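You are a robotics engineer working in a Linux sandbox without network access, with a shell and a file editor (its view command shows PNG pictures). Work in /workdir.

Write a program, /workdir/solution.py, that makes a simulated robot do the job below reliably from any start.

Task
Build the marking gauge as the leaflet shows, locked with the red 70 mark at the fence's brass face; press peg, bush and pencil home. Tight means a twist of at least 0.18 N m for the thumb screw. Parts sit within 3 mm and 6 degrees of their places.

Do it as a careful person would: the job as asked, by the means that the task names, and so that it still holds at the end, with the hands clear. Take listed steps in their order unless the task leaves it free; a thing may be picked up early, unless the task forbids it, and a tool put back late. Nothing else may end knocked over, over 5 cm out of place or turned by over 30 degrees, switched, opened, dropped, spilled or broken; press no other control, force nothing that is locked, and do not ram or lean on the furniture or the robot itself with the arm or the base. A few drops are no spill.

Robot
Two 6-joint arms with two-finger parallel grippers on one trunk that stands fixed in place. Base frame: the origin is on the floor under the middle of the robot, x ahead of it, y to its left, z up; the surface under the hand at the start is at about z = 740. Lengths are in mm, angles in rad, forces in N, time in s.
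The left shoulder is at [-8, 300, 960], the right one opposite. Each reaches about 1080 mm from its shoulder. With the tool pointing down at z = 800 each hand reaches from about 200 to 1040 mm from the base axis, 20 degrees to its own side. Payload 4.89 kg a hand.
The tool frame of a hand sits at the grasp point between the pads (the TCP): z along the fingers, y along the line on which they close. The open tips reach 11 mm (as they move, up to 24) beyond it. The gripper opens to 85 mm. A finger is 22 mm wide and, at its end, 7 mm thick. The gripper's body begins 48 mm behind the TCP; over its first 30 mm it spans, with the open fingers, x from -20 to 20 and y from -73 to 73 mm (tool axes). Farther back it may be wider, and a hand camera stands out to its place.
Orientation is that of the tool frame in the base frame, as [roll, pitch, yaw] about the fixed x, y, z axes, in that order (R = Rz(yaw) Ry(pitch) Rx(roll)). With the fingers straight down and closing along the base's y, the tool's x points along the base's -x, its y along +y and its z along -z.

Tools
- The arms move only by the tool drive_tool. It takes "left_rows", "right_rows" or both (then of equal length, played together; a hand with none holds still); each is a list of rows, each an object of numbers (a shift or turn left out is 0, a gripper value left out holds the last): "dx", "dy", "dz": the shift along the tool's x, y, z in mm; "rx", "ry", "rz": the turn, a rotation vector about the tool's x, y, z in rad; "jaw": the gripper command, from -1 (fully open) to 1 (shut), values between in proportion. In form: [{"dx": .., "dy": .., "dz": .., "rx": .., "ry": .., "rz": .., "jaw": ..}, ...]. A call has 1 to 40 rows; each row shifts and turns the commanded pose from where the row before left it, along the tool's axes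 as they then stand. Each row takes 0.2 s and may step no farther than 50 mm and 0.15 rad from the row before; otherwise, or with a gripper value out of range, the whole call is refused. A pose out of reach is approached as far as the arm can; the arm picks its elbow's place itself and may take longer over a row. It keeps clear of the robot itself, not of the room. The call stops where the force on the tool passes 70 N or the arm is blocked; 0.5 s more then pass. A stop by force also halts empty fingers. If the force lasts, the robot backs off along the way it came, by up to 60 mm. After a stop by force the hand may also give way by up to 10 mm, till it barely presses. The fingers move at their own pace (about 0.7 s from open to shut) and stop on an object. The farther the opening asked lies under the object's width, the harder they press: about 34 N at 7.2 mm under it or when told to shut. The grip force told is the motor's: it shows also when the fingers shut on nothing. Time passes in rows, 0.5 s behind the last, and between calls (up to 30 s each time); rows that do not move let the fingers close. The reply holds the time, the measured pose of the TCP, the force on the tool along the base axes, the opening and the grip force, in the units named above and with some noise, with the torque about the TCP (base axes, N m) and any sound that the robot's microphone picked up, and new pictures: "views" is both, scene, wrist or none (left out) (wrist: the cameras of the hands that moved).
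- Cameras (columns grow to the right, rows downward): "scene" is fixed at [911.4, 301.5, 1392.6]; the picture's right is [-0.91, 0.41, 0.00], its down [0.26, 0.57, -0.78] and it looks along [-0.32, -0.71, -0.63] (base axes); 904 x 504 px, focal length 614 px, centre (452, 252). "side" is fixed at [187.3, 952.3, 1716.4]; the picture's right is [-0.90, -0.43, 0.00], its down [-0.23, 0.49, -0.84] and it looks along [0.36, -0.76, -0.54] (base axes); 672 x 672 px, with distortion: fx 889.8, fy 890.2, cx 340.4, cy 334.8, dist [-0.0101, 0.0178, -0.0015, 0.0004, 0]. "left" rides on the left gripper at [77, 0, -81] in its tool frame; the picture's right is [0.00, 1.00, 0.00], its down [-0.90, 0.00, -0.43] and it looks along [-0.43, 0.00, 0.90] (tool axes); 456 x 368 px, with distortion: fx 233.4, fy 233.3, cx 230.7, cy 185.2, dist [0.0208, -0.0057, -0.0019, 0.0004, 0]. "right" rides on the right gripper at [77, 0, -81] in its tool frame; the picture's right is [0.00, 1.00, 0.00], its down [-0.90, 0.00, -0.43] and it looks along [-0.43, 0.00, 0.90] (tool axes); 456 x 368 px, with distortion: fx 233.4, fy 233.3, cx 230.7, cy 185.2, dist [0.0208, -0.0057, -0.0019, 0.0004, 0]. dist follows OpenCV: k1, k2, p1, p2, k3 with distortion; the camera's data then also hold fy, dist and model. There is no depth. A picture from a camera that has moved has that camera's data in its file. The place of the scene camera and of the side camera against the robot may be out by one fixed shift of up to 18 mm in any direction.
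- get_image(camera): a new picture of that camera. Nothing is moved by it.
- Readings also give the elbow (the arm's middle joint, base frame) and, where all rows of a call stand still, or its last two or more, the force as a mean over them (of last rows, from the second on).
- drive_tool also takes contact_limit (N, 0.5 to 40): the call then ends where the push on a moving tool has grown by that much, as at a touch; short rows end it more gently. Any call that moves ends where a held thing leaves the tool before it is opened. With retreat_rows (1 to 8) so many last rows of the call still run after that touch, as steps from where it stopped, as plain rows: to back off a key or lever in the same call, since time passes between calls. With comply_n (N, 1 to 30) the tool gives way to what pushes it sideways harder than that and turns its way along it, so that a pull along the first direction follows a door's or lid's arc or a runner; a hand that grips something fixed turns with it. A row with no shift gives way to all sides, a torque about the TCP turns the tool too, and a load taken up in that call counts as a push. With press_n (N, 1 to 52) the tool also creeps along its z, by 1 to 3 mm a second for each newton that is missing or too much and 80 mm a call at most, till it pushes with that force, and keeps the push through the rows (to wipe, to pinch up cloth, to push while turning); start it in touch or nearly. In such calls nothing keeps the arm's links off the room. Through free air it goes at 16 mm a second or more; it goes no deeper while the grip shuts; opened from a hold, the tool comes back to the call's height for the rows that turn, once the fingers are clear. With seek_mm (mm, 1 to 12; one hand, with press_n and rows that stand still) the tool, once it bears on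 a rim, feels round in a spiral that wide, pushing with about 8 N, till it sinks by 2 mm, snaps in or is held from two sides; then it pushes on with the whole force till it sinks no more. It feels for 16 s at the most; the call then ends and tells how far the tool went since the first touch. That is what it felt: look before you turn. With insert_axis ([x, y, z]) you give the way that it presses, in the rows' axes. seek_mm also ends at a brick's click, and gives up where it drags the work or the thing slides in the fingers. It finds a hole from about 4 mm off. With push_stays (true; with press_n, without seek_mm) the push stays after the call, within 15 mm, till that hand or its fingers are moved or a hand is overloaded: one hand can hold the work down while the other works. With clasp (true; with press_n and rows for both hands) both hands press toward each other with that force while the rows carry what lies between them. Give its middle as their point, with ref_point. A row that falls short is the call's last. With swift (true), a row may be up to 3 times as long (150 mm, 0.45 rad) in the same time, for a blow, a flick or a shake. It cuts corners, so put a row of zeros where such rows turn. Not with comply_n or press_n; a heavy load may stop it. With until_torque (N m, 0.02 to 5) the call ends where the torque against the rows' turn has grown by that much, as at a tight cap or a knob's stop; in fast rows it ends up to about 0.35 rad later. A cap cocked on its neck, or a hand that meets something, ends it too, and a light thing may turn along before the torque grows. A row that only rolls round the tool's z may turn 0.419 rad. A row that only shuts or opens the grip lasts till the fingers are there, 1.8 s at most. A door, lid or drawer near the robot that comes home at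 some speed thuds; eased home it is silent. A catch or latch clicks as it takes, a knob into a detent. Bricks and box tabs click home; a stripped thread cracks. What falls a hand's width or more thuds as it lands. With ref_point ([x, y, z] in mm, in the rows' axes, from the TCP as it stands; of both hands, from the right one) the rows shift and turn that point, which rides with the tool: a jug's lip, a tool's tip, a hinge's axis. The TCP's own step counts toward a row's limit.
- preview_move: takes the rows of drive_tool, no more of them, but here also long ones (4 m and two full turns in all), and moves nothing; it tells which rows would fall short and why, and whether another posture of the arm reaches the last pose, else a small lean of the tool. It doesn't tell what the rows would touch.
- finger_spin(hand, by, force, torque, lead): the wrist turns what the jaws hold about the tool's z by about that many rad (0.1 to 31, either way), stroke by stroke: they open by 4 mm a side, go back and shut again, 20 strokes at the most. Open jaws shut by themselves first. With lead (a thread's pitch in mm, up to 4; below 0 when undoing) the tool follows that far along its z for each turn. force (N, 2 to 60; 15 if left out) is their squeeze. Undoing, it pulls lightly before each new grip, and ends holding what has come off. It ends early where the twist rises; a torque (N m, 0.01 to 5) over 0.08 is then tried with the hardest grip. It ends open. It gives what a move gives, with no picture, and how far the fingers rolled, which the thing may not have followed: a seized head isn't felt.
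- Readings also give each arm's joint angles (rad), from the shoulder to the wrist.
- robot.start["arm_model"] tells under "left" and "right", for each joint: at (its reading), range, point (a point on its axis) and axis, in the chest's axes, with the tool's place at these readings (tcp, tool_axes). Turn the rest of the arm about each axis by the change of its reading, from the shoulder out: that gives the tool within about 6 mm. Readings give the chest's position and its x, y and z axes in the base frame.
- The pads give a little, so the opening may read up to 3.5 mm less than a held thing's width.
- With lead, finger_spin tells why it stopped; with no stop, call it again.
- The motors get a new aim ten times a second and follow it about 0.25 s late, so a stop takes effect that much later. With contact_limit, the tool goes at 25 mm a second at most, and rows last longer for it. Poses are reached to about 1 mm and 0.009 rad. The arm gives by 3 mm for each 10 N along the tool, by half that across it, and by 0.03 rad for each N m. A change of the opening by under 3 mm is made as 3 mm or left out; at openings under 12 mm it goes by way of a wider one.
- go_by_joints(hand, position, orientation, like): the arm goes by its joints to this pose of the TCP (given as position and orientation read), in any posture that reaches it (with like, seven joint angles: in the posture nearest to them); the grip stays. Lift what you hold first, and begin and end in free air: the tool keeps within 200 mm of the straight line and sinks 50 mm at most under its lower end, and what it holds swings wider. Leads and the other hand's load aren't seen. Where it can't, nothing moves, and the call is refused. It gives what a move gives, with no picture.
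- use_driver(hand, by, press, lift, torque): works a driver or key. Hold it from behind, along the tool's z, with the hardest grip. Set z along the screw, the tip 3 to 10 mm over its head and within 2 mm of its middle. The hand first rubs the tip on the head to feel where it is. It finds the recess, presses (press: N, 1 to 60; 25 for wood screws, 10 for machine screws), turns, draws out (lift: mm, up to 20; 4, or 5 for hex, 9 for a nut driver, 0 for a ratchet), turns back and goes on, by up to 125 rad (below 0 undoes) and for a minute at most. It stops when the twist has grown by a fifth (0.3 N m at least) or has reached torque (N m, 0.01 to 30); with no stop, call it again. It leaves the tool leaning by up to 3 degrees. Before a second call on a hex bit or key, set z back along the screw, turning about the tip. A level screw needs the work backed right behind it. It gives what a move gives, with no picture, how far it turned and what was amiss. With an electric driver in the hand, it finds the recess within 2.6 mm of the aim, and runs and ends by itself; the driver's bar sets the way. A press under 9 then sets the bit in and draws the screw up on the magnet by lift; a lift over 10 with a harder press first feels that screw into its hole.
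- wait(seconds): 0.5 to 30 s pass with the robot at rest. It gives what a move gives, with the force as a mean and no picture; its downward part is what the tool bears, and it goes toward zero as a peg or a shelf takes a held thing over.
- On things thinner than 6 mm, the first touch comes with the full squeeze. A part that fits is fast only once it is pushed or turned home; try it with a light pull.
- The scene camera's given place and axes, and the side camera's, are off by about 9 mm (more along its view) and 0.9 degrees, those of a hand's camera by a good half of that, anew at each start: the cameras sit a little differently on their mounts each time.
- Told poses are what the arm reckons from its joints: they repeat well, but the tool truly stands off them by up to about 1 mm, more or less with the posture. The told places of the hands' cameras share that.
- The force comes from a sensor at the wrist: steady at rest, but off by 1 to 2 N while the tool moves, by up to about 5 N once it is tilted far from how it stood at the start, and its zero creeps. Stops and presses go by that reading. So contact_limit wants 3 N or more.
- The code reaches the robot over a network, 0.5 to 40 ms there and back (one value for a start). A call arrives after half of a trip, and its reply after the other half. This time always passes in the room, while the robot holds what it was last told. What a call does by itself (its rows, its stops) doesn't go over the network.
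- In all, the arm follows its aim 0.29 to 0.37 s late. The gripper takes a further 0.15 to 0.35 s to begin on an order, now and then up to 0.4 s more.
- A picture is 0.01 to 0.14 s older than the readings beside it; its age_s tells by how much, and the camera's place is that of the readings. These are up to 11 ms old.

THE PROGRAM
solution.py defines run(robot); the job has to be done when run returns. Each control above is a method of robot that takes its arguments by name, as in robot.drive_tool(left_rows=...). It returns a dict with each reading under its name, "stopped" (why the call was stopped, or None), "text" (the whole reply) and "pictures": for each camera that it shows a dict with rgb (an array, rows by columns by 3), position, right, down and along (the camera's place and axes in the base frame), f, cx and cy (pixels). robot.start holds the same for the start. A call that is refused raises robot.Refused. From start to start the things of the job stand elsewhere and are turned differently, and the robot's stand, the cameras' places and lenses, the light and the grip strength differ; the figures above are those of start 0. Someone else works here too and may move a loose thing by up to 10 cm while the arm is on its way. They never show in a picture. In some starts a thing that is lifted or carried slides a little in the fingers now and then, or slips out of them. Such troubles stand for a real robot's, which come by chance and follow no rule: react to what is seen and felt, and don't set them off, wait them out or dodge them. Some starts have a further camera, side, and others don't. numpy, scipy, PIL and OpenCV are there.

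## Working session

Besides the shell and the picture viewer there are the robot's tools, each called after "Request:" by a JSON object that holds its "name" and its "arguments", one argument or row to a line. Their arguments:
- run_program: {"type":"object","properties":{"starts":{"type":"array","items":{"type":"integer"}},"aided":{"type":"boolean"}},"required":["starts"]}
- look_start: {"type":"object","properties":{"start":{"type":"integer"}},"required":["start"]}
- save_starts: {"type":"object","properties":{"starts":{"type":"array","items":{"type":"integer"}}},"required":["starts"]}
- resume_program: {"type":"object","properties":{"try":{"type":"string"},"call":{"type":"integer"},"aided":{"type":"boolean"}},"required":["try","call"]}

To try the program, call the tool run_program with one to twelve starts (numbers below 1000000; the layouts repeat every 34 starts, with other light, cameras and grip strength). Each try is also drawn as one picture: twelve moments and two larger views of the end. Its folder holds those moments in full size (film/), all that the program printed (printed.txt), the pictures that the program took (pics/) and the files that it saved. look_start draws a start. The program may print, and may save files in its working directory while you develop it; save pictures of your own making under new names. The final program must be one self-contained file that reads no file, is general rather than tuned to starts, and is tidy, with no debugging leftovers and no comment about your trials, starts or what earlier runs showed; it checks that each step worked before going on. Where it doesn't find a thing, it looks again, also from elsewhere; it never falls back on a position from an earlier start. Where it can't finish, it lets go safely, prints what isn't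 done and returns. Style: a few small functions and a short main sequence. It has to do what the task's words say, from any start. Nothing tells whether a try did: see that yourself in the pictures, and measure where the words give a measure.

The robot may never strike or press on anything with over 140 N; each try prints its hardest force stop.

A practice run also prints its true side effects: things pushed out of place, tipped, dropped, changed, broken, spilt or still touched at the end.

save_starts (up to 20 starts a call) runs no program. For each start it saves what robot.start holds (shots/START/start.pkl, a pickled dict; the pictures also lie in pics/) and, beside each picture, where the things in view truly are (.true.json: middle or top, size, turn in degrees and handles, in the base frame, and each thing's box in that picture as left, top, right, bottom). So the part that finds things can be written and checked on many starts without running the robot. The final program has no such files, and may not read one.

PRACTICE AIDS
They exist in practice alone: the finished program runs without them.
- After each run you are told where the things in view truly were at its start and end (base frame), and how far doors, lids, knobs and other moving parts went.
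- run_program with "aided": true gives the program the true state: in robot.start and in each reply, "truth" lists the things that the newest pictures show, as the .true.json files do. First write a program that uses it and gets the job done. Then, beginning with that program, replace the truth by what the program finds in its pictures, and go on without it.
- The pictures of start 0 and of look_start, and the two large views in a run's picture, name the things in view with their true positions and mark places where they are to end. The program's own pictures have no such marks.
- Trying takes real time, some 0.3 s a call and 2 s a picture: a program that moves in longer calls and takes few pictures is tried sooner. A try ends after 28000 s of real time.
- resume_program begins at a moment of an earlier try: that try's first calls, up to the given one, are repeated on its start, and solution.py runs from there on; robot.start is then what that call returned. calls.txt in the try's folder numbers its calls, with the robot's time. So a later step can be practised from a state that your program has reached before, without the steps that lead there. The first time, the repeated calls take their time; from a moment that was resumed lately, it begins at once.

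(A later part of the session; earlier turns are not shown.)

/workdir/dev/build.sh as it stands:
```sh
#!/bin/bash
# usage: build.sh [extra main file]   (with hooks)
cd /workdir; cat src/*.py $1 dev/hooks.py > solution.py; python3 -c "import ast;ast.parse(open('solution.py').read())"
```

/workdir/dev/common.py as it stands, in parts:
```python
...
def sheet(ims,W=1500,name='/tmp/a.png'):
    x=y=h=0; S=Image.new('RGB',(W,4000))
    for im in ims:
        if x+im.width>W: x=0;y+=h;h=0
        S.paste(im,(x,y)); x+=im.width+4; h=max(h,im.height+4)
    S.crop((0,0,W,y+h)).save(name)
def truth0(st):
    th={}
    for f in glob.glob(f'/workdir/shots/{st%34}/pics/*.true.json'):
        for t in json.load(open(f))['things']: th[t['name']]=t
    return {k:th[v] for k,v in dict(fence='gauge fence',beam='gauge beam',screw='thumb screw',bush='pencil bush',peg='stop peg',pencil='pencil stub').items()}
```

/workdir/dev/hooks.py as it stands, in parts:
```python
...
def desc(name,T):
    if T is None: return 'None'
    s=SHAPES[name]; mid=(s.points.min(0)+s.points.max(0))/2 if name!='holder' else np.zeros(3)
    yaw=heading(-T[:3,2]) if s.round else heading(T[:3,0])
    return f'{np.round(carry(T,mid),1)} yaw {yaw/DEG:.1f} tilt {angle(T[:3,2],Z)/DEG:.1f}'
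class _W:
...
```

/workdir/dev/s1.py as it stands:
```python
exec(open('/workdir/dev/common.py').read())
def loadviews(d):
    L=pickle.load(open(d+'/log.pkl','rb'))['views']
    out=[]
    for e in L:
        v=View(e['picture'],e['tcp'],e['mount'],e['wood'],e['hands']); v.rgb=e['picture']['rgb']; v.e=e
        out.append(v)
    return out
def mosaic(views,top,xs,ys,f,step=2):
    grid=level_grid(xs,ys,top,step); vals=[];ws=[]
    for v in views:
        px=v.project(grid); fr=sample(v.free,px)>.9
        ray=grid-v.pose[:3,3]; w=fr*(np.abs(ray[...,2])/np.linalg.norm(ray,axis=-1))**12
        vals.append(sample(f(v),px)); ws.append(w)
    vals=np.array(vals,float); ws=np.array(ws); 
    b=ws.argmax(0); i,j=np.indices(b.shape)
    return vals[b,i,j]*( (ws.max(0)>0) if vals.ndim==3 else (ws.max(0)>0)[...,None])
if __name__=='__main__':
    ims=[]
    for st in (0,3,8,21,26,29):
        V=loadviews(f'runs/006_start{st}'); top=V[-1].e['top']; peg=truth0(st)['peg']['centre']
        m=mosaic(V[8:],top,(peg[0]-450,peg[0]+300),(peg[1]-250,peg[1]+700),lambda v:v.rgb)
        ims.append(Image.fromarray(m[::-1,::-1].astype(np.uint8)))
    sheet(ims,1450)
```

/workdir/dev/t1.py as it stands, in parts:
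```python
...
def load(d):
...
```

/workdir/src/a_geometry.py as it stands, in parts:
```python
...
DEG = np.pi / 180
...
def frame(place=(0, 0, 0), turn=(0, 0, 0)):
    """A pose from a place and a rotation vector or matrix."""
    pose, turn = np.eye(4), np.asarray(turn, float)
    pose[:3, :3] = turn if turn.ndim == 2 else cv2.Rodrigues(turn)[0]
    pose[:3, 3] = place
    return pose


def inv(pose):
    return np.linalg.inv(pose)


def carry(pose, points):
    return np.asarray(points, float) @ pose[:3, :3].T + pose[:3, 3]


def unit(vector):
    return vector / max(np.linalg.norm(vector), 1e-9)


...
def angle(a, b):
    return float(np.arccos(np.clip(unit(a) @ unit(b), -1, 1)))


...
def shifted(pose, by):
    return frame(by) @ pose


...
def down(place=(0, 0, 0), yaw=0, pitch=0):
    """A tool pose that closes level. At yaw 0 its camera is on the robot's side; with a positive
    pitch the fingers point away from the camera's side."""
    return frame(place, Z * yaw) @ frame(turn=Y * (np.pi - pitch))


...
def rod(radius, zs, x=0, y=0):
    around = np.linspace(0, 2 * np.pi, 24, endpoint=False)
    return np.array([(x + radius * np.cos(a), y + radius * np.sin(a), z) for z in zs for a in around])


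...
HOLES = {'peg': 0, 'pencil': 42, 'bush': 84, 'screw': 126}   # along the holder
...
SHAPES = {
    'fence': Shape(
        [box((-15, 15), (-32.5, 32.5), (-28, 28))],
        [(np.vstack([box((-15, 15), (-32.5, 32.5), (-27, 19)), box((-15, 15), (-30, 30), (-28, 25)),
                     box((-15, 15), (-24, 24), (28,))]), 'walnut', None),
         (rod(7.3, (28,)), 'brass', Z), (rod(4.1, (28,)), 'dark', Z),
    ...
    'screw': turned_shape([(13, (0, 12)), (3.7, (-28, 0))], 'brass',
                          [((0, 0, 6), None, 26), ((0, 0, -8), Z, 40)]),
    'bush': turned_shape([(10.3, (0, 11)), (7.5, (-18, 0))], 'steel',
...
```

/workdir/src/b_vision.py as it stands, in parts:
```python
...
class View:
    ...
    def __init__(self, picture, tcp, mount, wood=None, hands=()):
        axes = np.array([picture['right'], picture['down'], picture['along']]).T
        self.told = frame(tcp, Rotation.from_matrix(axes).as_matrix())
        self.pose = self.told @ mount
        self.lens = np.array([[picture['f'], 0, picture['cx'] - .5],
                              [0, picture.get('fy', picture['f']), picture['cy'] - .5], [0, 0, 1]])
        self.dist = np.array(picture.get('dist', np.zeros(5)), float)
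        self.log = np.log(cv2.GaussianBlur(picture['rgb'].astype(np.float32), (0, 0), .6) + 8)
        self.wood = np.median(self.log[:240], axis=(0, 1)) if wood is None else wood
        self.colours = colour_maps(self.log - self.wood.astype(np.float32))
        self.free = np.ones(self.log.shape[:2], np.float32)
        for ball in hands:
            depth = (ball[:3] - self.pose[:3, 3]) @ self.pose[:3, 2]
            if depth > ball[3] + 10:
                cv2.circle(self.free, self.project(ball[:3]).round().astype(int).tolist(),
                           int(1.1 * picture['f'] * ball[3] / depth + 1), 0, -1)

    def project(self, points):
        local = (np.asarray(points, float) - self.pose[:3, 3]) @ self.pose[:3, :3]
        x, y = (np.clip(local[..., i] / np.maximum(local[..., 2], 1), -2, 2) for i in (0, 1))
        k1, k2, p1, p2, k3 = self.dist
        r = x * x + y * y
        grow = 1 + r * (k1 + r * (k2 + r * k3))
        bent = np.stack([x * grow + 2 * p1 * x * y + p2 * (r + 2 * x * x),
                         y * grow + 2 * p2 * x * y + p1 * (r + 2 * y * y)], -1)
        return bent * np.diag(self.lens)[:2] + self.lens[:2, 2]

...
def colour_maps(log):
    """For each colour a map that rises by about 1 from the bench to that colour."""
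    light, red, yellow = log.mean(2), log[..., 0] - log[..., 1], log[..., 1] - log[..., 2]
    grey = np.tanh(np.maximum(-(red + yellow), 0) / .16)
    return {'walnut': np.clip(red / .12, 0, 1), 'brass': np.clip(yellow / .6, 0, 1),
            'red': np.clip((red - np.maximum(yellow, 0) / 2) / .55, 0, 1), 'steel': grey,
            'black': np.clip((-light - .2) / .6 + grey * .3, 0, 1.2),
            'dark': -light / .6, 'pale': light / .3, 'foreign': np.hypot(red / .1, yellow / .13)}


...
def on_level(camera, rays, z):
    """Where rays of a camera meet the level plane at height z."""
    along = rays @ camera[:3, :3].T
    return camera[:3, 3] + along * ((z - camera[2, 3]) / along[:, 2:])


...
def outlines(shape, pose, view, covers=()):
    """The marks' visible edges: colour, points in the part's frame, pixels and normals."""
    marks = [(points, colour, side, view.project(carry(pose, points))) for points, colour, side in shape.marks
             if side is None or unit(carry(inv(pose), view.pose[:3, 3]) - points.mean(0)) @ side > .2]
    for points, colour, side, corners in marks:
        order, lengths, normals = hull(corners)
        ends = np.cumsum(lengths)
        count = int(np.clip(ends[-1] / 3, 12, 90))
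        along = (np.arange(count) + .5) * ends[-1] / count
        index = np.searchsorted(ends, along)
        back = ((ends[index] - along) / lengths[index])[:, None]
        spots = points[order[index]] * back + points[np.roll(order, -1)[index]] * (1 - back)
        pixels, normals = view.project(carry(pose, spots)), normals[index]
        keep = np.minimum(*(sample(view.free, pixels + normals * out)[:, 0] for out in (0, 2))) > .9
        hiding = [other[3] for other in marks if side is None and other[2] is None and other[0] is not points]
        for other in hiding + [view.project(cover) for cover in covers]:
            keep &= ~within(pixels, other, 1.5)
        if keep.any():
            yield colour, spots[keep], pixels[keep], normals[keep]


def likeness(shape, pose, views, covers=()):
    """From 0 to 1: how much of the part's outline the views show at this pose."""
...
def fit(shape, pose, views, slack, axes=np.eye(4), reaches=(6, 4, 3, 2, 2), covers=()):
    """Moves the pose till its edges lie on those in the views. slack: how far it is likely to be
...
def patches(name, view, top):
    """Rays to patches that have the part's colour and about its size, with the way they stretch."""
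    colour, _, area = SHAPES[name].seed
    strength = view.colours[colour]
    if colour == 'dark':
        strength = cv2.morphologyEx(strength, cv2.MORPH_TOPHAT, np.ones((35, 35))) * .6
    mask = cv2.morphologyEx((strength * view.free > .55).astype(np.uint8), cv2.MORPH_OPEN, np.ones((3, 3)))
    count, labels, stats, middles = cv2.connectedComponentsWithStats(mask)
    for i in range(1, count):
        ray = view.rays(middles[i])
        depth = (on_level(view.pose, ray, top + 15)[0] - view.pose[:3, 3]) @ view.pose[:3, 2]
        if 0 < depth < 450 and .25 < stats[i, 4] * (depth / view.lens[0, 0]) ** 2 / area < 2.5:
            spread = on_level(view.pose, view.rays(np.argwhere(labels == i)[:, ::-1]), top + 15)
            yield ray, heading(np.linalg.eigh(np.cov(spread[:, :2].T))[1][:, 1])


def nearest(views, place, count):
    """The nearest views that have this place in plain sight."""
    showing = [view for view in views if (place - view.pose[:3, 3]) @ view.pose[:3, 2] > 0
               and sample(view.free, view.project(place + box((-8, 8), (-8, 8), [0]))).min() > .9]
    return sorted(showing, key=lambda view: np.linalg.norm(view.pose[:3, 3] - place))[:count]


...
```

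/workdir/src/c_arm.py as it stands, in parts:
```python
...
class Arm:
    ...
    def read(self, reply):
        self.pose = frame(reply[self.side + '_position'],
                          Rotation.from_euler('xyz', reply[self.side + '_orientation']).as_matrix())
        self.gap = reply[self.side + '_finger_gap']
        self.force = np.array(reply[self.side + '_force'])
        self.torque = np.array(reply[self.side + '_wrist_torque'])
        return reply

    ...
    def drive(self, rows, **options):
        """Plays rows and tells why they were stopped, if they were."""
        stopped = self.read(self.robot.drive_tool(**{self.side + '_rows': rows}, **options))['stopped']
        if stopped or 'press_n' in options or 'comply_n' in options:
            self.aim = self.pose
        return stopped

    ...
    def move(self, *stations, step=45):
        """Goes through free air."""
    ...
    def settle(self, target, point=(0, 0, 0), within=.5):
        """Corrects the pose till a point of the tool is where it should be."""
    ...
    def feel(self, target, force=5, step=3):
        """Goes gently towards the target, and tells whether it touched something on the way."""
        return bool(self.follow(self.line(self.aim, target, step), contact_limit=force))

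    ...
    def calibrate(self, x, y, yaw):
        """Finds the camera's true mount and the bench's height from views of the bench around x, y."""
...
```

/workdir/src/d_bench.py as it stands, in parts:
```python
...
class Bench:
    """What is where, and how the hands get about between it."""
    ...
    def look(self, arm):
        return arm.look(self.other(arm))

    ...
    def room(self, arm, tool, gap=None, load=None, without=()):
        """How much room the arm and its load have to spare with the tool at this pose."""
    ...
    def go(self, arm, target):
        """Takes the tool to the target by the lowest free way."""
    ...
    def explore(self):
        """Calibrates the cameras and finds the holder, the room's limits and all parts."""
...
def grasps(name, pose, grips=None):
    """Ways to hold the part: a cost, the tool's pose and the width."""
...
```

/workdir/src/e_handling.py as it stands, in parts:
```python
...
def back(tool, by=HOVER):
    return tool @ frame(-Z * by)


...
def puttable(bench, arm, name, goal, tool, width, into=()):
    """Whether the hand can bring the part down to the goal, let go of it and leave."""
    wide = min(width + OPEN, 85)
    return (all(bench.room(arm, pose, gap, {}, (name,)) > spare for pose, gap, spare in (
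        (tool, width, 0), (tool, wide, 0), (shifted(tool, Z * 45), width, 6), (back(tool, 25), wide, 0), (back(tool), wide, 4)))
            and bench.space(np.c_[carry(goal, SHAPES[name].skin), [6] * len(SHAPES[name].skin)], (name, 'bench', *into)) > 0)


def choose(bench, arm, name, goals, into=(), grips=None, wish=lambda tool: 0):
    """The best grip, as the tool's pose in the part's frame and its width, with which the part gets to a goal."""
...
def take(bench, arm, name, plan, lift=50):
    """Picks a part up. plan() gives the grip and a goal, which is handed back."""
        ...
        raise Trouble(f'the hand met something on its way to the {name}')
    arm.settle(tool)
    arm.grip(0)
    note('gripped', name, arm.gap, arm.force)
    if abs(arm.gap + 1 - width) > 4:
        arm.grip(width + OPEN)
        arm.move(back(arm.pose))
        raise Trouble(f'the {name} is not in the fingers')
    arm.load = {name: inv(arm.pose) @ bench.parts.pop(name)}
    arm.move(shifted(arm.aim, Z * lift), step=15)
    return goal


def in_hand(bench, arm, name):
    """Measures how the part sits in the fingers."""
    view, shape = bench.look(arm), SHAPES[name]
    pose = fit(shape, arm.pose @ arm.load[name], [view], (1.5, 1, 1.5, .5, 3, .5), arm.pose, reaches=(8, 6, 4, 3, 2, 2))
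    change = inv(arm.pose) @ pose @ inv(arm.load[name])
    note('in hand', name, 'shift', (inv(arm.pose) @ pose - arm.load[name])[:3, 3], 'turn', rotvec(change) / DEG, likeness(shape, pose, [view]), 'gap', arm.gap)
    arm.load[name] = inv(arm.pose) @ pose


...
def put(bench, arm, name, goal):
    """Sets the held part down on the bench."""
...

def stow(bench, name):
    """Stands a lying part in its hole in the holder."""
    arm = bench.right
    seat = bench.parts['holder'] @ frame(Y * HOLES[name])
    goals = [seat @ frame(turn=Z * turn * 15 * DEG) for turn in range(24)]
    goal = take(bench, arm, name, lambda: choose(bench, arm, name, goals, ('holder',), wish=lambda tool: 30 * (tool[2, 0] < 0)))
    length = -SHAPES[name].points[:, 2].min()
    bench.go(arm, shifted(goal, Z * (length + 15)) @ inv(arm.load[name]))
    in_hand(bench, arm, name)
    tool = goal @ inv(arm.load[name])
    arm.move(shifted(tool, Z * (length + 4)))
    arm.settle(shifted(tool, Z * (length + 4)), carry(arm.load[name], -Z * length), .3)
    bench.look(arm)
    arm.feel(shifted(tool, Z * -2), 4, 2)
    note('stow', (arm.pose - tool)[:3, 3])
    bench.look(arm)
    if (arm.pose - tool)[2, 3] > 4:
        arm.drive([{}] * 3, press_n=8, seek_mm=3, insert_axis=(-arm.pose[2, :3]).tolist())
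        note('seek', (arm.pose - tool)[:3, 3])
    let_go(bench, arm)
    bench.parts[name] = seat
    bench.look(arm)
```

```bash
cd /workdir && cat > dev/fake.py <<'EOF'
exec(open('/workdir/dev/common.py').read())
def note(*a): print(*a)
class R: pass
def alltruth(st):
    th={}
    for f in glob.glob(f'/workdir/shots/{st%34}/pics/*.true.json'):
        for t in json.load(open(f))['things']: th[t['name']]=t
    return th
def truepose(name,t):
    s=SHAPES[name]; mid=(s.points.min(0)+s.points.max(0))/2
    if s.round: T=frame(turn=Z*(t['yaw']+180)*DEG)@frame(turn=Y*t['tilt']*DEG)
    else: T=frame(turn=Z*t['yaw']*DEG)
    return shifted(T,np.array(t['centre'])-carry(T,mid))
FOOT={3:(74,86,6),8:(102,50,-4.4),11:(102,40,-4),26:(122,40,.8),29:(122,190,1.3),5:(110,40,1.8),23:(108,70,-2.5),31:(122,40,-1.8),0:(108,100,3.3),21:(122,40,-6.7)}
def fake(st):
    r=R(); r.start=pickle.load(open(f'/workdir/shots/{st}/start.pkl','rb'))
    b=Bench(r); t=truth0(st); x,y,_=t['peg']['centre']; b.top=740.
    h=b.parts['holder']=frame((x,y,776))
    for n in ('peg','pencil'): b.parts[n]=h@frame(Y*HOLES[n])
    for n in ('fence','beam','screw','bush'): b.parts[n]=truepose(n,t[n])
    fx,fy,sl=FOOT.get(st,(100,190,0)); way=unit(np.array([sl,100,0.]))
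    b.planes=[(np.array([x,y-141,740.]),Y),(np.array([x+fx,y+fy,740.]),np.cross(Z,way)*np.sin(b.LEAFLET_LEAN)+Z*np.cos(b.LEAFLET_LEAN))]
    b.clutter=cKDTree(np.vstack([rod(21,[0],x+dx,y+dy) for dx in (-135,-57,21) for dy in (505,583)]+[rod(14,[0],x-205,y+543)])[:,:2])
    b.left.pose=b.left.aim=down((450,300,1050)); b.right.pose=b.right.aim=down((x-190,y+80,930))
    return b
EOF
cat > dev/p1.py <<'EOF'
exec(open('/workdir/dev/fake.py').read())
b=fake(31); arm=b.right; name='bush'
seat = b.parts['holder'] @ frame(Y * HOLES[name])
goals = [seat @ frame(turn=Z * turn * 15 * DEG) for turn in range(24)]
pose=b.parts[name]
for c,tool,w in sorted(grasps(name,pose),key=lambda o:o[0]):
    hold=inv(pose)@tool
    if (goals[0]@hold)[2,2]<-.45 and w==21:
        print(round(c,1),tool[:3,2]*10,tool[2,0]>0,round(b.room(arm,tool,w,{},(name,)),1),[round(b.room(arm,back(tool,by),w+14,{}),1) for by in (0,15,35,60)],max(b.room(arm,g@hold,w,{},(name,)) for g in goals).round(1),sum(puttable(b,arm,name,g,g@hold,w,('holder',)) for g in goals))
EOF
python3 dev/p1.py
```

```text
7.5 [-3.6 -1.3 -9.2] True -5.3 [np.float64(-4.4), np.float64(5.9), np.float64(17.0), np.float64(38.8)] -11.1 0
7.5 [-3.6 -1.3 -9.2] False -5.3 [np.float64(-4.4), np.float64(5.9), np.float64(17.0), np.float64(38.8)] -11.1 0
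10.0 [-4.7 -1.7 -8.7] True -5.6 [np.float64(-4.8), np.float64(5.8), np.float64(17.0), np.float64(38.9)] -11.2 0
10.0 [-4.7 -1.7 -8.7] False -5.6 [np.float64(-4.8), np.float64(5.8), np.float64(17.0), np.float64(38.9)] -11.2 0
10.5 [-3.6 -1.3 -9.2] True -2.3 [np.float64(-1.4), np.float64(6.7), np.float64(19.2), np.float64(41.3)] -10.6 0
10.5 [-3.6 -1.3 -9.2] False -2.3 [np.float64(-1.4), np.float64(6.7), np.float64(19.2), np.float64(41.3)] -10.6 0
12.5 [-5.7 -2.1 -7.9] True -5.7 [np.float64(-5.0), np.float64(5.7), np.float64(17.1), np.float64(39.1)] -11.2 0
12.5 [-5.7 -2.1 -7.9] False -5.7 [np.float64(-5.0), np.float64(5.7), np.float64(17.1), np.float64(39.1)] -11.2 0
13.0 [-4.7 -1.7 -8.7] True -2.6 [np.float64(-1.8), np.float64(6.5), np.float64(19.1), np.float64(41.3)] -11.0 0
13.0 [-4.7 -1.7 -8.7] False -2.6 [np.float64(-1.8), np.float64(6.5), np.float64(19.1), np.float64(41.3)] -11.0 0
13.5 [-3.6 -1.3 -9.2] True 0.7 [np.float64(1.6), np.float64(7.8), np.float64(21.4), np.float64(43.9)] -10.1 0
13.5 [-3.6 -1.3 -9.2] False 0.7 [np.float64(1.6), np.float64(7.8), np.float64(21.4), np.float64(43.9)] -10.1 0
15.0 [-6.6 -2.4 -7.1] True -5.7 [np.float64(-5.0), np.float64(5.6), np.float64(17.2), np.float64(37.5)] -11.2 0
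15.0 [-6.6 -2.4 -7.1] False -5.7 [np.float64(-5.0), np.float64(5.6), np.float64(13.4), np.float64(29.6)] -11.2 0
15.5 [-3.6 -1.3 -9.2] True 2.7 [np.float64(3.6), np.float64(8.7), np.float64(23.0), np.float64(45.6)] -9.7 0
15.5 [-5.7 -2.1 -7.9] True -2.7 [np.float64(-2.0), np.float64(6.3), np.float64(19.1), np.float64(41.4)] -11.2 0
15.5 [-5.7 -2.1 -7.9] False -2.7 [np.float64(-2.0), np.float64(6.3), np.float64(19.1), np.float64(41.4)] -11.2 0
15.5 [-3.6 -1.3 -9.2] False 2.7 [np.float64(3.6), np.float64(8.7), np.float64(23.0), np.float64(45.6)] -9.7 0
16.0 [-4.7 -1.7 -8.7] True 0.4 [np.float64(1.2), np.float64(7.6), np.float64(21.2), np.float64(43.7)] -10.5 0
16.0 [-4.7 -1.7 -8.7] False 0.4 [np.float64(1.2), np.float64(7.6), np.float64(21.2), np.float64(43.7)] -10.5 0
17.5 [-3.6 -1.3 -9.2] True 4.7 [np.float64(5.5), np.float64(9.6), np.float64(24.6), np.float64(47.4)] -9.4 0
17.5 [-7.5 -2.7 -6.1] True -5.4 [np.float64(-4.8), np.float64(4.4), np.float64(16.5), np.float64(31.8)] -11.2 0
17.5 [-7.5 -2.7 -6.1] False -11.5 [np.float64(-11.5), -99, -99, -99] -11.2 0
17.5 [-3.6 -1.3 -9.2] False 4.7 [np.float64(5.5), np.float64(9.6), np.float64(24.6), np.float64(47.4)] -9.4 0
18.0 [-4.7 -1.7 -8.7] True 2.4 [np.float64(3.2), np.float64(8.3), np.float64(22.6), np.float64(45.3)] -10.2 0
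18.0 [-6.6 -2.4 -7.1] True -2.7 [np.float64(-2.0), np.float64(6.1), np.float64(19.1), np.float64(40.5)] -11.2 0
18.0 [-6.6 -2.4 -7.1] False -2.7 [np.float64(-2.0), np.float64(6.1), np.float64(16.2), np.float64(32.6)] -11.2 0
18.0 [-4.7 -1.7 -8.7] False 2.4 [np.float64(3.2), np.float64(8.3), np.float64(22.6), np.float64(45.3)] -10.2 0
18.5 [-5.7 -2.1 -7.9] True 0.3 [np.float64(1.0), np.float64(7.3), np.float64(21.0), np.float64(43.6)] -10.7 0
18.5 [-5.7 -2.1 -7.9] False 0.3 [np.float64(1.0), np.float64(7.3), np.float64(21.0), np.float64(43.6)] -10.7 0
20.0 [-4.7 -1.7 -8.7] True 4.4 [np.float64(5.2), np.float64(9.1), np.float64(24.2), np.float64(47.0)] -9.8 0
20.0 [-8.1 -3.  -5. ] True -4.9 [np.float64(-4.4), np.float64(3.1), np.float64(13.1), np.float64(18.0)] -11.2 0
20.0 [-8.1 -3.  -5. ] False -99 [-99, -99, -99, -99] -11.2 0
20.0 [-4.7 -1.7 -8.7] False 4.4 [np.float64(5.2), np.float64(9.1), np.float64(24.2), np.float64(47.0)] -9.8 0
20.5 [-5.7 -2.1 -7.9] True 2.3 [np.float64(3.0), np.float64(7.9), np.float64(22.3), np.float64(45.1)] -10.4 0
20.5 [-7.5 -2.7 -6.1] True -2.4 [np.float64(-1.8), np.float64(6.0), np.float64(19.1), np.float64(34.8)] -11.1 0
20.5 [-7.5 -2.7 -6.1] False -8.5 [np.float64(-8.5), -99, -99, -99] -11.1 0
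20.5 [-5.7 -2.1 -7.9] False 2.3 [np.float64(3.0), np.float64(7.9), np.float64(22.3), np.float64(45.1)] -10.4 0
21.0 [-6.6 -2.4 -7.1] True 0.3 [np.float64(1.0), np.float64(6.9), np.float64(20.8), np.float64(43.5)] -10.7 0
21.0 [-6.6 -2.4 -7.1] False 0.3 [np.float64(1.0), np.float64(6.9), np.float64(19.2), np.float64(35.6)] -10.7 0
22.5 [-5.7 -2.1 -7.9] True 4.3 [np.float64(5.0), np.float64(8.6), np.float64(23.7), np.float64(46.6)] -10.0 0
22.5 [-5.7 -2.1 -7.9] False 4.3 [np.float64(5.0), np.float64(8.6), np.float64(23.7), np.float64(46.6)] -10.0 0
23.0 [-6.6 -2.4 -7.1] True 2.3 [np.float64(3.0), np.float64(7.5), np.float64(22.0), np.float64(44.9)] -10.4 0
23.0 [-8.1 -3.  -5. ] True -1.9 [np.float64(-1.4), np.float64(5.9), np.float64(16.1), np.float64(21.0)] -10.7 0
23.0 [-8.1 -3.  -5. ] False -99 [-99, -99, -99, -99] -10.7 0
23.0 [-6.6 -2.4 -7.1] False 2.3 [np.float64(3.0), np.float64(7.5), np.float64(21.1), np.float64(37.6)] -10.4 0
23.5 [-7.5 -2.7 -6.1] True 0.6 [np.float64(1.2), np.float64(6.6), np.float64(20.6), np.float64(37.8)] -10.5 0
23.5 [-7.5 -2.7 -6.1] False -5.5 [np.float64(-5.5), -99, -99, -99] -10.5 0
25.0 [-6.6 -2.4 -7.1] True 4.3 [np.float64(5.0), np.float64(8.1), np.float64(23.2), np.float64(46.2)] -10.0 0
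25.0 [-6.6 -2.4 -7.1] False 4.3 [np.float64(5.0), np.float64(8.1), np.float64(23.1), np.float64(39.6)] -10.0 0
25.5 [-7.5 -2.7 -6.1] True 2.6 [np.float64(3.2), np.float64(7.0), np.float64(21.6), np.float64(39.8)] -10.2 0
25.5 [-7.5 -2.7 -6.1] False -3.5 [np.float64(-3.5), -99, -99, -99] -10.2 0
26.0 [-8.1 -3.  -5. ] True 1.1 [np.float64(1.6), np.float64(6.3), np.float64(19.1), np.float64(24.0)] -10.2 0
26.0 [-8.1 -3.  -5. ] False -99 [-99, -99, -99, -99] -10.2 0
27.5 [-7.5 -2.7 -6.1] True 4.6 [np.float64(5.2), np.float64(7.6), np.float64(22.8), np.float64(41.8)] -9.9 0
27.5 [-7.5 -2.7 -6.1] False -1.5 [np.float64(-1.5), -99, -99, -99] -9.9 0
28.0 [-8.1 -3.  -5. ] True 3.1 [np.float64(3.6), np.float64(6.6), np.float64(21.1), np.float64(25.9)] -9.8 0
28.0 [-8.1 -3.  -5. ] False -99 [-99, -99, -99, -99] -9.8 0
30.0 [-8.1 -3.  -5. ] True 5.1 [np.float64(5.5), np.float64(7.1), np.float64(22.2), np.float64(27.9)] -9.5 0
30.0 [-8.1 -3.  -5. ] False -99 [-99, -99, -99, -99] -9.5 0
```

```bash
cd /workdir && python3 - <<'EOF'
s=open('src/a_geometry.py').read()
s=s.replace("[((0, 0, 6), None, 26), ((0, 0, -8), Z, 40)]","[((0, 0, 6), None, 26), ((0, 0, -8), Z, 40)]")
open('src/a_geometry.py','w').write(s)
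s=open('src/e_handling.py').read()
i=s.index("def stow(")
s=s[:i]+'''def relocate(bench, name, goals):
    arm = bench.right
    put(bench, arm, name, take(bench, arm, name, lambda: choose(bench, arm, name, goals)))


def park(bench, arm):
    bench.go(arm, down((450, 300, 1050)) if arm is bench.left else down((bench.parts['holder'][0, 3] - 100, -380, 1000)))
'''
s=s.replace("""    arm.load = {name: inv(arm.pose) @ bench.parts.pop(name)}
    arm.move(shifted(arm.aim, Z * lift), step=15)
""","""    arm.load = {name: inv(arm.pose) @ bench.parts.pop(name)}
    if lift:
        arm.move(shifted(arm.aim, Z * lift), step=15)
""")
open('src/e_handling.py','w').write(s)
EOF
cat >> dev/hooks.py <<'EOF'
def save_state(bench,name):
    st=dict(parts=bench.parts,planes=bench.planes,clutter=bench.clutter,top=bench.top,extra={k:v for k,v in vars(bench).items() if k not in ('robot','left','right')},arms={a.side:{k:v for k,v in vars(a).items() if k!='robot'} for a in (bench.left,bench.right)})
    _pk.dump(st,open(name+'.state','wb')); note('STATE',name,'saved at call',_W.n)
def load_state(bench,path):
    st=_pk.load(open(path,'rb')); vars(bench).update(st['extra'])
    for a in (bench.left,bench.right): vars(a).update(st['arms'][a.side])
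def truth(*names):
    for n in names:
        t=_TRUTH.get(dict(fence='gauge fence',beam='gauge beam',screw='thumb screw',bush='pencil bush',peg='stop peg',pencil='pencil stub')[n])
        if t: note('   TRUE',n,t['centre'],t['yaw'],t['tilt'],{k:v for k,v in t.items() if k not in ('name','centre','yaw','tilt','size','box')})
EOF
cat > dev/x2.py <<'EOF'


def run(robot):
    bench = Bench(robot)
    left, right = bench.left, bench.right
    bench.explore()
    x = bench.parts['holder'][0, 3] - 330
    work = frame((x, -230, bench.top + 28), Z * 90 * DEG)
    relocate(bench, 'fence', [work]); truth('fence')
    relocate(bench, 'beam', [work @ frame((140, 0, -18.5))]); truth('beam')
    park(bench, right)
    left.move(down((x + 60, -100, 1000)))
    left.calibrate(x + 60, -100, -30 * DEG)
    note('left', left.mount[:3, 3], left.top, right.top)
    beam = bench.parts['beam']
    want = unit(-beam[:3, 0] * np.sin(52.5 * DEG) - Z * np.cos(52.5 * DEG))
    take(bench, left, 'beam', lambda: choose(bench, left, 'beam', [bench.parts['beam']], grips=[((86, 0, 0), Y, 22)],
         wish=lambda tool: 300 * angle(tool[:3, 2], want) + 99 * (tool[2, 0] < 0)), lift=18.5)
    truth('beam')
    in_hand(bench, left, 'beam'); truth('beam')
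    fence = bench.parts['fence']
    take(bench, right, 'fence', lambda: choose(bench, right, 'fence', [bench.parts['fence']], grips=[((0, 0, 5), Y, 65)],
         wish=lambda tool: 99 * (tool[:3, 0] @ fence[:3, 0] > 0)), lift=0)
    bench.look(left); bench.look(right); truth('fence', 'beam')
    save_state(bench, 'held')
EOF
dev/build.sh dev/x2.py
```

```text
(no output)
```

Request:
{"name": "run_program", "arguments": {
  "starts": [31],
  "aided": true
}}

```text
start 31: the program ran to its end; ended at 156 s after 101 calls; force stops 0; side effects: pg beam is still touched; picture: runs/009_start31/film.png
truly, at the start (base frame, mm): gauge fence middle [539.0, -399.0, 768.0], turned 81.0 degrees; gauge beam middle [755.0, -257.0, 749.0], turned 95.0 degrees; thumb screw middle [756.0, -392.0, 753.0], turned -15.0 degrees; stop peg middle [785.0, -553.0, 775.0], turned -90.0 degrees; pencil bush middle [581.0, -332.0, 750.0], turned -160.0 degrees; pencil stub middle [784.0, -510.0, 786.0], turned -90.0 degrees; handle knob middle [580.0, -10.0, 751.0], turned -90.0 degrees; orange nail tin middle [650.0, -48.0, 769.0], turned -113.0 degrees; yellow nail tin middle [650.0, 30.0, 769.0], turned -130.0 degrees; black nail tin middle [728.0, -48.0, 769.0], turned -79.0 degrees; white nail tin middle [728.0, 30.0, 769.0], turned -96.0 degrees
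truly, at the end (base frame, mm): gauge fence middle [454.0, -230.0, 768.0], turned 90.0 degrees; gauge beam middle [453.0, -89.0, 767.0], turned 90.0 degrees; thumb screw middle [756.0, -392.0, 753.0], turned -15.0 degrees; stop peg middle [785.0, -553.0, 775.0], turned -90.0 degrees; pencil bush middle [581.0, -332.0, 750.0], turned -160.0 degrees; pencil stub middle [784.0, -510.0, 786.0], turned -90.0 degrees; handle knob middle [580.0, -10.0, 751.0], turned -90.0 degrees; yellow nail tin middle [650.0, 30.0, 769.0], turned -130.0 degrees; orange nail tin middle [650.0, -48.0, 769.0], turned -113.0 degrees; white nail tin middle [728.0, 30.0, 769.0], turned -96.0 degrees; black nail tin middle [728.0, -48.0, 769.0], turned -79.0 degrees; tote floor middle [660.0, 220.0, 747.0], turned -90.0 degrees; red nail tin middle [806.0, 30.0, 769.0], turned -62.0 degrees; blue nail tin middle [806.0, -48.0, 769.0], turned -45.0 degrees; long divider middle [785.0, 190.0, 764.0], turned -90.0 degrees; tote side middle [825.0, 190.0, 764.0], turned -90.0 degrees
CRASH ^^^^^^^^^^^^^^^^^^^^^^^^^^^^^^^^^^^^^^^^^^^^^^^^^^^^^^^
  File "solution.py", line 799, in take
    if spot(bench, arm, name):
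       ~~~~^^^^^^^^^^^^^^^^^^
  File "solution.py", line 787, in spot
    raise Trouble(f'the {name} is not where it was')
<run_path>.Trouble: the fence is not where it was
```

```bash
cd /workdir && cat runs/009_start31/notes.txt
```

```text
[32 t42] found fence [ 539.1 -398.9  768.3] yaw 81.1 tilt 0.0 0.89588153
[32 t42] found beam [ 755.  -257.9  749.8] yaw 94.6 tilt 0.0 0.97472876
[32 t42] found screw [ 756.8 -393.2  752.4] yaw -14.8 tilt 92.9 0.9580821
[32 t42] found bush [ 581.2 -332.7  750.4] yaw -164.3 tilt 81.8 0.8037003
[32 t42] take fence hold [-0.   0.  14.5] width 65 along [ -0.   0. -10.]
[35 t56] spot fence [ 539.1 -399.6  768.3] yaw 79.9 tilt 0.0 0.599705 moved [ 0.  -0.7 -0. ]
[39 t61]     drive_tool right {'contact_limit': 8} [539.8, -399.3, 782.7] F [0.2, 0.2, 0.2] M [-0.02, 0.04, 0.04] gap 79.2 
[44 t68] gripped fence 66.3 [-0.5  0.2  2.6]
[47 t72] in hand fence shift [-1.3  0.5  1.4] turn [ 0.1 -0.7 -0.4] 0.81227314 gap 66.3
[50 t76]     drive_tool right {'contact_limit': 4} [453.8, -230.4, 784.2] F [0.2, 0.1, 1.1] M [0.03, 0.11, 0.01] gap 66.3 stopped in row 5 (right hand): TOUCH
[52 t78]    TRUE fence [454.0, -230.0, 768.0] 90.0 0 {'foot_top_z': [740.0, 796.0]}
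[52 t78] take beam hold [ 0.   0.  16.9] width 22 along [ -0.  -0. -10.]
[55 t82] spot beam [ 755.5 -257.3  749.8] yaw 94.7 tilt 0.0 0.9451538 moved [ 0.5  0.6 -0. ]
[58 t86]     drive_tool right {'contact_limit': 8} [755.5, -256.9, 766.7] F [-0.2, 0.0, 0.7] M [0.01, -0.01, 0.01] gap 35.5 
[59 t88] gripped beam 21.8 [-0.9  0.1  0.9]
[62 t94] in hand beam shift [0.2 0.3 1.2] turn [ 0.  -0.2 -0.1] 0.76880795 gap 21.8
[68 t101]     drive_tool right {'contact_limit': 4} [454.0, -88.7, 766.7] F [-0.7, -0.4, 0.8] M [0.1, -0.11, 0.01] gap 21.8 stopped in row 5 (right hand): TOUCH
[70 t104]    TRUE beam [454.0, -89.0, 749.0] 90.0 0 {'foot_top_z': [740.0, 759.0]}
[88 t132] left [   1.9  -31.8 -101.7] 739.587960659657 740.3154200641309
[88 t132] take beam hold [94.7  0.  16.6] width 22 along [-0.  -7.9 -6.1]
[91 t142] spot beam [452.8 -89.5 748.6] yaw 89.9 tilt 0.3 0.94424695 moved [-0.9 -0.1  0. ]
[95 t147]     drive_tool left {'contact_limit': 8} [452.9, 5.4, 765.6] F [0.8, -0.1, -1.0] M [-0.11, 0.07, -0.09] gap 36.3 
[96 t149] gripped beam 21.8 [ 0.6 -0.2 -0.9]
[97 t150]    TRUE beam [453.0, -89.0, 767.0] 90.0 0 {'foot_top_z': [758.0, 777.0]}
[98 t150] in hand beam shift [ 0.2 -0.1 -0.1] turn [ 0.1  0.7 -0.1] 0.9379823 gap 21.8
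[98 t150]    TRUE beam [453.0, -89.0, 767.0] 90.0 0 {'foot_top_z': [758.0, 777.0]}
[98 t150] take fence hold [0.  0.  9.5] width 65 along [  0.  -0. -10.]
[101 t156] spot fence [ 453.9 -229.2  767.2] yaw 89.9 tilt 0.3 0.0 moved [0. 0. 0.]
[101 t156] Traceback (most recent call last):
  File "solution.py", line 924, in run
    try: _run(_W(robot))
         ~~~~^^^^^^^^^^^
  File "solution.py", line 877, in run
    take(bench, right, 'fence', lambda: choose(bench, right, 'fence', [bench.parts['fence']], grips=[((0, 0, 5), Y, 65)],
    ~~~~^^^^^^^^^^^^^^^^^^^^^^^^^^^^^^^^^^^^^^^^^^^^^^^^^^^^^^^^^^^^^^^^^^^^^^^^^^^^^^^^^^^^^^^^^^^^^^^^^^^^^^^^^^^^^^^^^
         wish=lambda tool: 99 * (tool[:3, 0] @ fence[:3, 0] > 0)), lift=0)
         ^^^^^^^^^^^^^^^^^^^^^^^^^^^^^^^^^^^^^^^^^^^^^^^^^^^^^^^^^^^^^^^^^
  File "solution.py", line 799, in take
    if spot(bench, arm, name):
       ~~~~^^^^^^^^^^^^^^^^^^
  File "solution.py", line 787, in spot
    raise Trouble(f'the {name} is not where it was')
<run_path>.Trouble: the fence is not where it was

[101 t156] real 131.84696197509766
```

```bash
cd /workdir && cat > dev/v.py <<'EOF'
# usage: v.py run n1 n2 ... [mask]  -> views by call number (nearest)
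__name__='x'
exec(open('/workdir/dev/s1.py').read())
V=loadviews('runs/'+sys.argv[1]); a=sys.argv[2:]
mask='mask' in a; sc=2 if 'big' in a else 1
ns=[int(x) for x in a if x.lstrip('-').isdigit()]
if not ns: print([(v.e['n'],v.e['side'][0]) for v in V])
ims=[]
for n in ns:
    v=V[n] if n<0 else min(V,key=lambda v:abs(v.e['n']-n))
    rgb=v.rgb.copy()
    if mask: rgb[v.free<.5,0]=160
    im=Image.fromarray(rgb).resize((456*sc,368*sc),Image.BICUBIC); ImageDraw.Draw(im).text((4,4),f"{v.e['n']} {v.e['side']}",fill=(255,0,0)); ims.append(im)
if ims: sheet(ims,min(len(ims)*460*sc,1840 if sc==2 else 1380))
EOF
python3 dev/v.py 009_start31 35 47 62 91 98 101 mask
```

```text
(no output)
```

View /tmp/a.png

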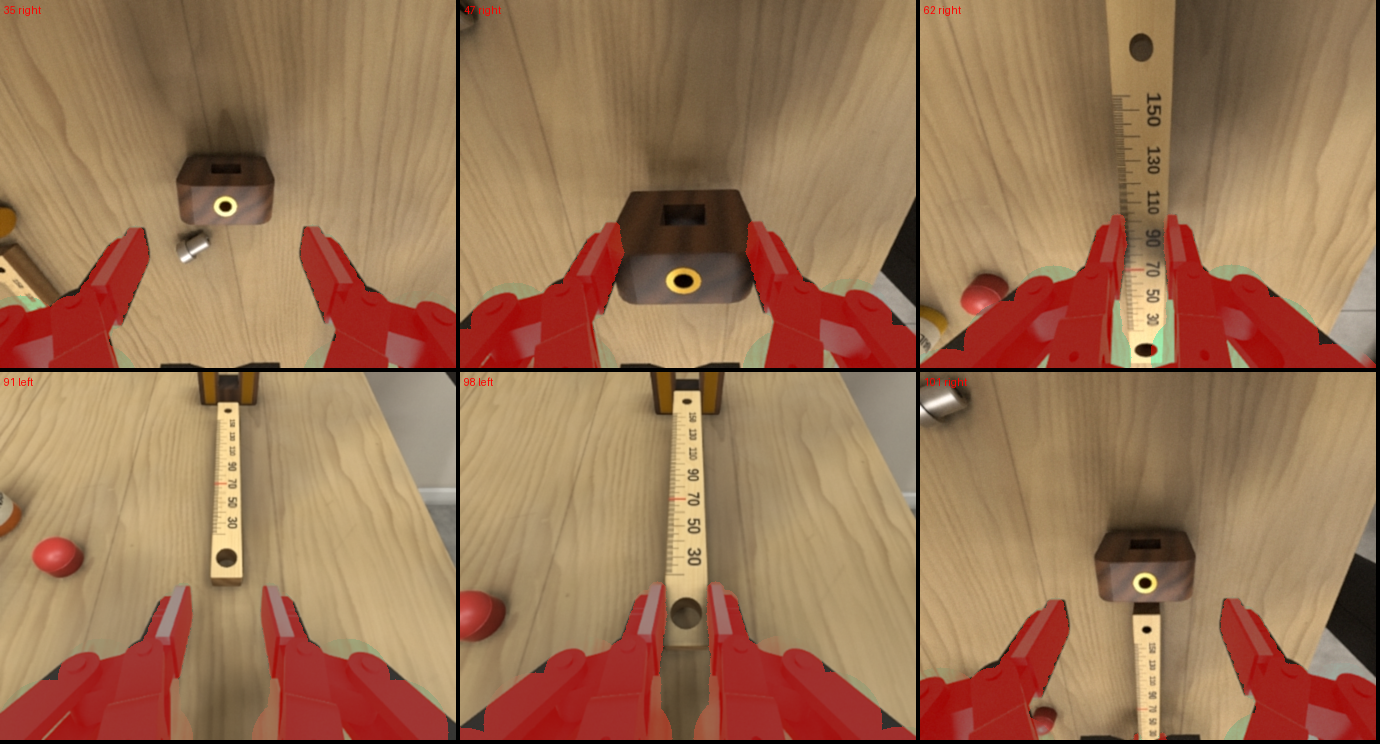

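```bash
cd /workdir && python3 - <<'EOF'
s=open('src/b_vision.py').read()
s=s.replace("""    for points, colour, side, corners in marks:
""","""    far = view.depth(carry(pose, shape.points)).max()
    covers = [view.project(cover) for cover in covers if 20 < view.depth(cover).min() < far]
    for points, colour, side, corners in marks:
""")
s=s.replace("for other in hiding + [view.project(cover) for cover in covers]:","for other in hiding + covers:")
s=s.replace("""    def project(self, points):""","""    def depth(self, points):
        return (points - self.pose[:3, 3]) @ self.pose[:3, 2]

    def project(self, points):""")
s=s.replace("depth = (ball[:3] - self.pose[:3, 3]) @ self.pose[:3, 2]","depth = self.depth(ball[:3])")
s=s.replace("depth = (on_level(view.pose, ray, top + 15)[0] - view.pose[:3, 3]) @ view.pose[:3, 2]","depth = view.depth(on_level(view.pose, ray, top + 15)[0])")
s=s.replace("if (place - view.pose[:3, 3]) @ view.pose[:3, 2] > 0","if view.depth(place) > 0")
s=s.replace("'walnut': np.clip(red / .12, 0, 1), 'brass': np.clip(yellow / .6, 0, 1),","'walnut': np.clip(red / .12, 0, 1) * .8 + np.clip((-light - .5) / .8, 0, 1),\n            'brass': np.clip(yellow / .6, 0, 1),")
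open('src/b_vision.py','w').write(s)
s=open('dev/x2.py').read()
s+='''    insert(bench)


def insert(bench):
    left, right = bench.left, bench.right
    fence = right.pose @ right.load['fence']
    at = lambda depth: fence @ frame(X * (115 - depth)) @ inv(left.load['beam'])
    tipp = carry(left.load['beam'], X * -100)
    left.move(at(-5)); left.settle(at(-5), tipp, .3)
    view = bench.look(left); bench.look(right)
    f2 = fit(SHAPES['fence'], fence, [view], (2, 2, .02, .02, .02, 1), reaches=(4, 3, 2, 2), covers=[carry(left.pose @ left.load['beam'], SHAPES['beam'].points)])
    b2 = fit(SHAPES['beam'], left.pose @ left.load['beam'], [view], (1, 1, .02, .02, .02, 1), reaches=(4, 3, 2, 2))
    note('fence by left', desc('fence', f2), 'by right', desc('fence', fence), 'beam', desc('beam', b2), desc('beam', left.pose @ left.load['beam']))
    truth('fence', 'beam')
    left.feel(at(10), 4, 2)
    note('depth', carry(inv(fence) @ left.pose, tipp), left.force, left.torque, right.force)
    bench.look(left); truth('fence', 'beam')
    if carry(inv(fence) @ left.pose, tipp)[0] > 10:
        left.drive([{}] * 3, press_n=8, seek_mm=4, insert_axis=(-fence[:3, 0] @ left.pose[:3, :3]).tolist())
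        note('depth', carry(inv(fence) @ left.pose, tipp), left.force, left.torque, right.force)
        bench.look(left); truth('fence', 'beam')
    for d in (30, 60, 90, 115):
        now = 15 - carry(inv(fence) @ left.pose, tipp)[0]
        left.feel(shifted(left.aim, -fence[:3, 0] * (d - now)), 15, 4)
        note('depth', carry(inv(fence) @ left.pose, tipp), left.force, left.torque, right.force)
    bench.look(left); bench.look(right); truth('fence', 'beam')
    save_state(bench, 'inserted')
'''
open('dev/x2.py','w').write(s)
s=open('src/e_handling.py').read()
s=s.replace("""    arm.load[name] = inv(arm.pose) @ pose
""","""    if np.abs(carry(pose, shape.points) - carry(arm.pose @ arm.load[name], shape.points)).max() > 3:
        arm.load[name] = inv(arm.pose) @ pose
""")
open('src/e_handling.py','w').write(s)
EOF
dev/build.sh dev/x2.py
```

```text
(no output)
```

Request:
{"name": "run_program", "arguments": {
  "starts": [31],
  "aided": true
}}

```text
start 31: the program ran to its end; ended at 164 s after 108 calls; force stops 0; side effects: pg beam is still touched; picture: runs/010_start31/film.png
truly, at the start (base frame, mm): gauge fence middle [539.0, -399.0, 768.0], turned 81.0 degrees; gauge beam middle [755.0, -257.0, 749.0], turned 95.0 degrees; thumb screw middle [756.0, -392.0, 753.0], turned -15.0 degrees; stop peg middle [785.0, -553.0, 775.0], turned -90.0 degrees; pencil bush middle [581.0, -332.0, 750.0], turned -160.0 degrees; pencil stub middle [784.0, -510.0, 786.0], turned -90.0 degrees; handle knob middle [580.0, -10.0, 751.0], turned -90.0 degrees; orange nail tin middle [650.0, -48.0, 769.0], turned -113.0 degrees; yellow nail tin middle [650.0, 30.0, 769.0], turned -130.0 degrees; black nail tin middle [728.0, -48.0, 769.0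], turned -79.0 degrees; white nail tin middle [728.0, 30.0, 769.0], turned -96.0 degrees
truly, at the end (base frame, mm): gauge fence middle [454.0, -229.0, 768.0], turned 90.0 degrees; gauge beam middle [453.0, -90.0, 767.0], turned 90.0 degrees; thumb screw middle [756.0, -392.0, 753.0], turned -15.0 degrees; stop peg middle [785.0, -553.0, 775.0], turned -90.0 degrees; pencil bush middle [581.0, -332.0, 750.0], turned -160.0 degrees; pencil stub middle [784.0, -510.0, 786.0], turned -90.0 degrees; handle knob middle [580.0, -10.0, 751.0], turned -90.0 degrees; yellow nail tin middle [650.0, 30.0, 769.0], turned -130.0 degrees; orange nail tin middle [650.0, -48.0, 769.0], turned -113.0 degrees; white nail tin middle [728.0, 30.0, 769.0], turned -96.0 degrees; black nail tin middle [728.0, -48.0, 769.0], turned -79.0 degrees; tote floor middle [660.0, 220.0, 747.0], turned -90.0 degrees; red nail tin middle [806.0, 30.0, 769.0], turned -62.0 degrees; blue nail tin middle [806.0, -48.0, 769.0], turned -45.0 degrees; long divider middle [785.0, 190.0, 764.0], turned -90.0 degrees; tote side middle [825.0, 190.0, 764.0], turned -90.0 degrees
CRASH ^^^^^^^^^^^^^^^^^^^^^^^^^^^^^^^^^^^^^^^^^^^^^^^^^^^^^^^
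  File "solution.py", line 805, in take
    if spot(bench, arm, name):
       ~~~~^^^^^^^^^^^^^^^^^^
  File "solution.py", line 793, in spot
    raise Trouble(f'the {name} is not where it was')
<run_path>.Trouble: the fence is not where it was
```

```bash
cd /workdir && tail -n +17 runs/010_start31/notes.txt
```

```text
[72 t106]     drive_tool right {'contact_limit': 4} [453.5, -89.9, 766.7] F [-0.1, 0.2, 1.0] M [-0.04, 0.0, 0.01] gap 21.8 stopped in row 5 (right hand): TOUCH
[74 t108]    TRUE beam [453.0, -90.0, 749.0] 90.0 0 {'foot_top_z': [740.0, 759.0]}
[92 t137] left [   1.5  -31.7 -101.1] 739.7530074968845 740.2493162247457
[92 t137] take beam hold [94.6  0.  14.6] width 22 along [-0.  -7.9 -6.1]
[95 t147] spot beam [452.7 -89.1 749.8] yaw 89.9 tilt 0.2 0.9445881 moved [-0.6  0.4 -0. ]
[101 t154]     drive_tool left {'contact_limit': 8} [453.4, 4.5, 764.7] F [0.4, -0.9, -0.9] M [-0.02, 0.04, -0.03] gap 36.3 
[103 t157] gripped beam 21.8 [ 0.9 -1.1 -1. ]
[104 t158]    TRUE beam [453.0, -90.0, 768.0] 90.0 0 {'foot_top_z': [758.0, 777.0]}
[105 t158] in hand beam shift [-0.6 -0.3  1.7] turn [-0.   0.4  0. ] 0.9461652 gap 21.8
[105 t158]    TRUE beam [453.0, -90.0, 768.0] 90.0 0 {'foot_top_z': [758.0, 777.0]}
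[105 t158] take fence hold [-0.  -0.   9.5] width 65 along [  0.  -0. -10.]
[108 t164] spot fence [ 454.1 -230.3  767.9] yaw 89.9 tilt 0.1 0.0 moved [0. 0. 0.]
[108 t164] Traceback (most recent call last):
  File "solution.py", line 958, in run
    try: _run(_W(robot))
         ~~~~^^^^^^^^^^^
  File "solution.py", line 884, in run
    take(bench, right, 'fence', lambda: choose(bench, right, 'fence', [bench.parts['fence']], grips=[((0, 0, 5), Y, 65)],
    ~~~~^^^^^^^^^^^^^^^^^^^^^^^^^^^^^^^^^^^^^^^^^^^^^^^^^^^^^^^^^^^^^^^^^^^^^^^^^^^^^^^^^^^^^^^^^^^^^^^^^^^^^^^^^^^^^^^^^
         wish=lambda tool: 99 * (tool[:3, 0] @ fence[:3, 0] > 0)), lift=0)
         ^^^^^^^^^^^^^^^^^^^^^^^^^^^^^^^^^^^^^^^^^^^^^^^^^^^^^^^^^^^^^^^^^
  File "solution.py", line 805, in take
    if spot(bench, arm, name):
       ~~~~^^^^^^^^^^^^^^^^^^
  File "solution.py", line 793, in spot
    raise Trouble(f'the {name} is not where it was')
<run_path>.Trouble: the fence is not where it was

[108 t164] real 134.3091173171997
```

```bash
cd /workdir && cat > dev/d1.py <<'EOF'
__name__='x'
exec(open('/workdir/dev/s1.py').read())
V=loadviews('runs/010_start31'); v=V[-1]
p=frame((454,-230,768),Z*90*DEG)
print(likeness(SHAPES['fence'],p,[v]),[ (c,len(s)) for c,s,_,_ in outlines(SHAPES['fence'],p,v)])
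for n,q in dict(screw=frame((756,-392,753),Y*1.57),bush=frame((581,-332,750),Y*1.4),peg=frame((784,-553,776)),pencil=frame((784,-511,776))).items():
    for s in SHAPES[n].solids:
        c=carry(q,s); print(n,v.depth(c).min(),v.project(c).min(0),v.project(c).max(0),likeness(SHAPES['fence'],p,[v],[c]))
EOF
python3 dev/d1.py
```

```text
0.68561554 [('walnut', 90), ('brass', 22), ('dark', 12)]
screw 101.50380615790505 [-215.5 -133.2] [-196.3  -64.2] 0.68561554
screw 110.80118494598521 [-210.5 -107.3] [-205.2  -87.5] 0.68561554
bush 131.74434926795283 [-22.2   5.9] [26.5 48.2] 0.68561554
bush 136.19795103114478 [ 4.4 12.8] [54.8 43.6] 0.68561554
peg 7.763602422602806 [-146.  -195.7] [-146.  -195.7] 0.68561554
peg 21.66697658508907 [-146.  -195.7] [-146.  -195.7] 0.0
pencil -7.186621522113249 [-146.  -195.7] [-146.  -195.7] 0.68561554
```

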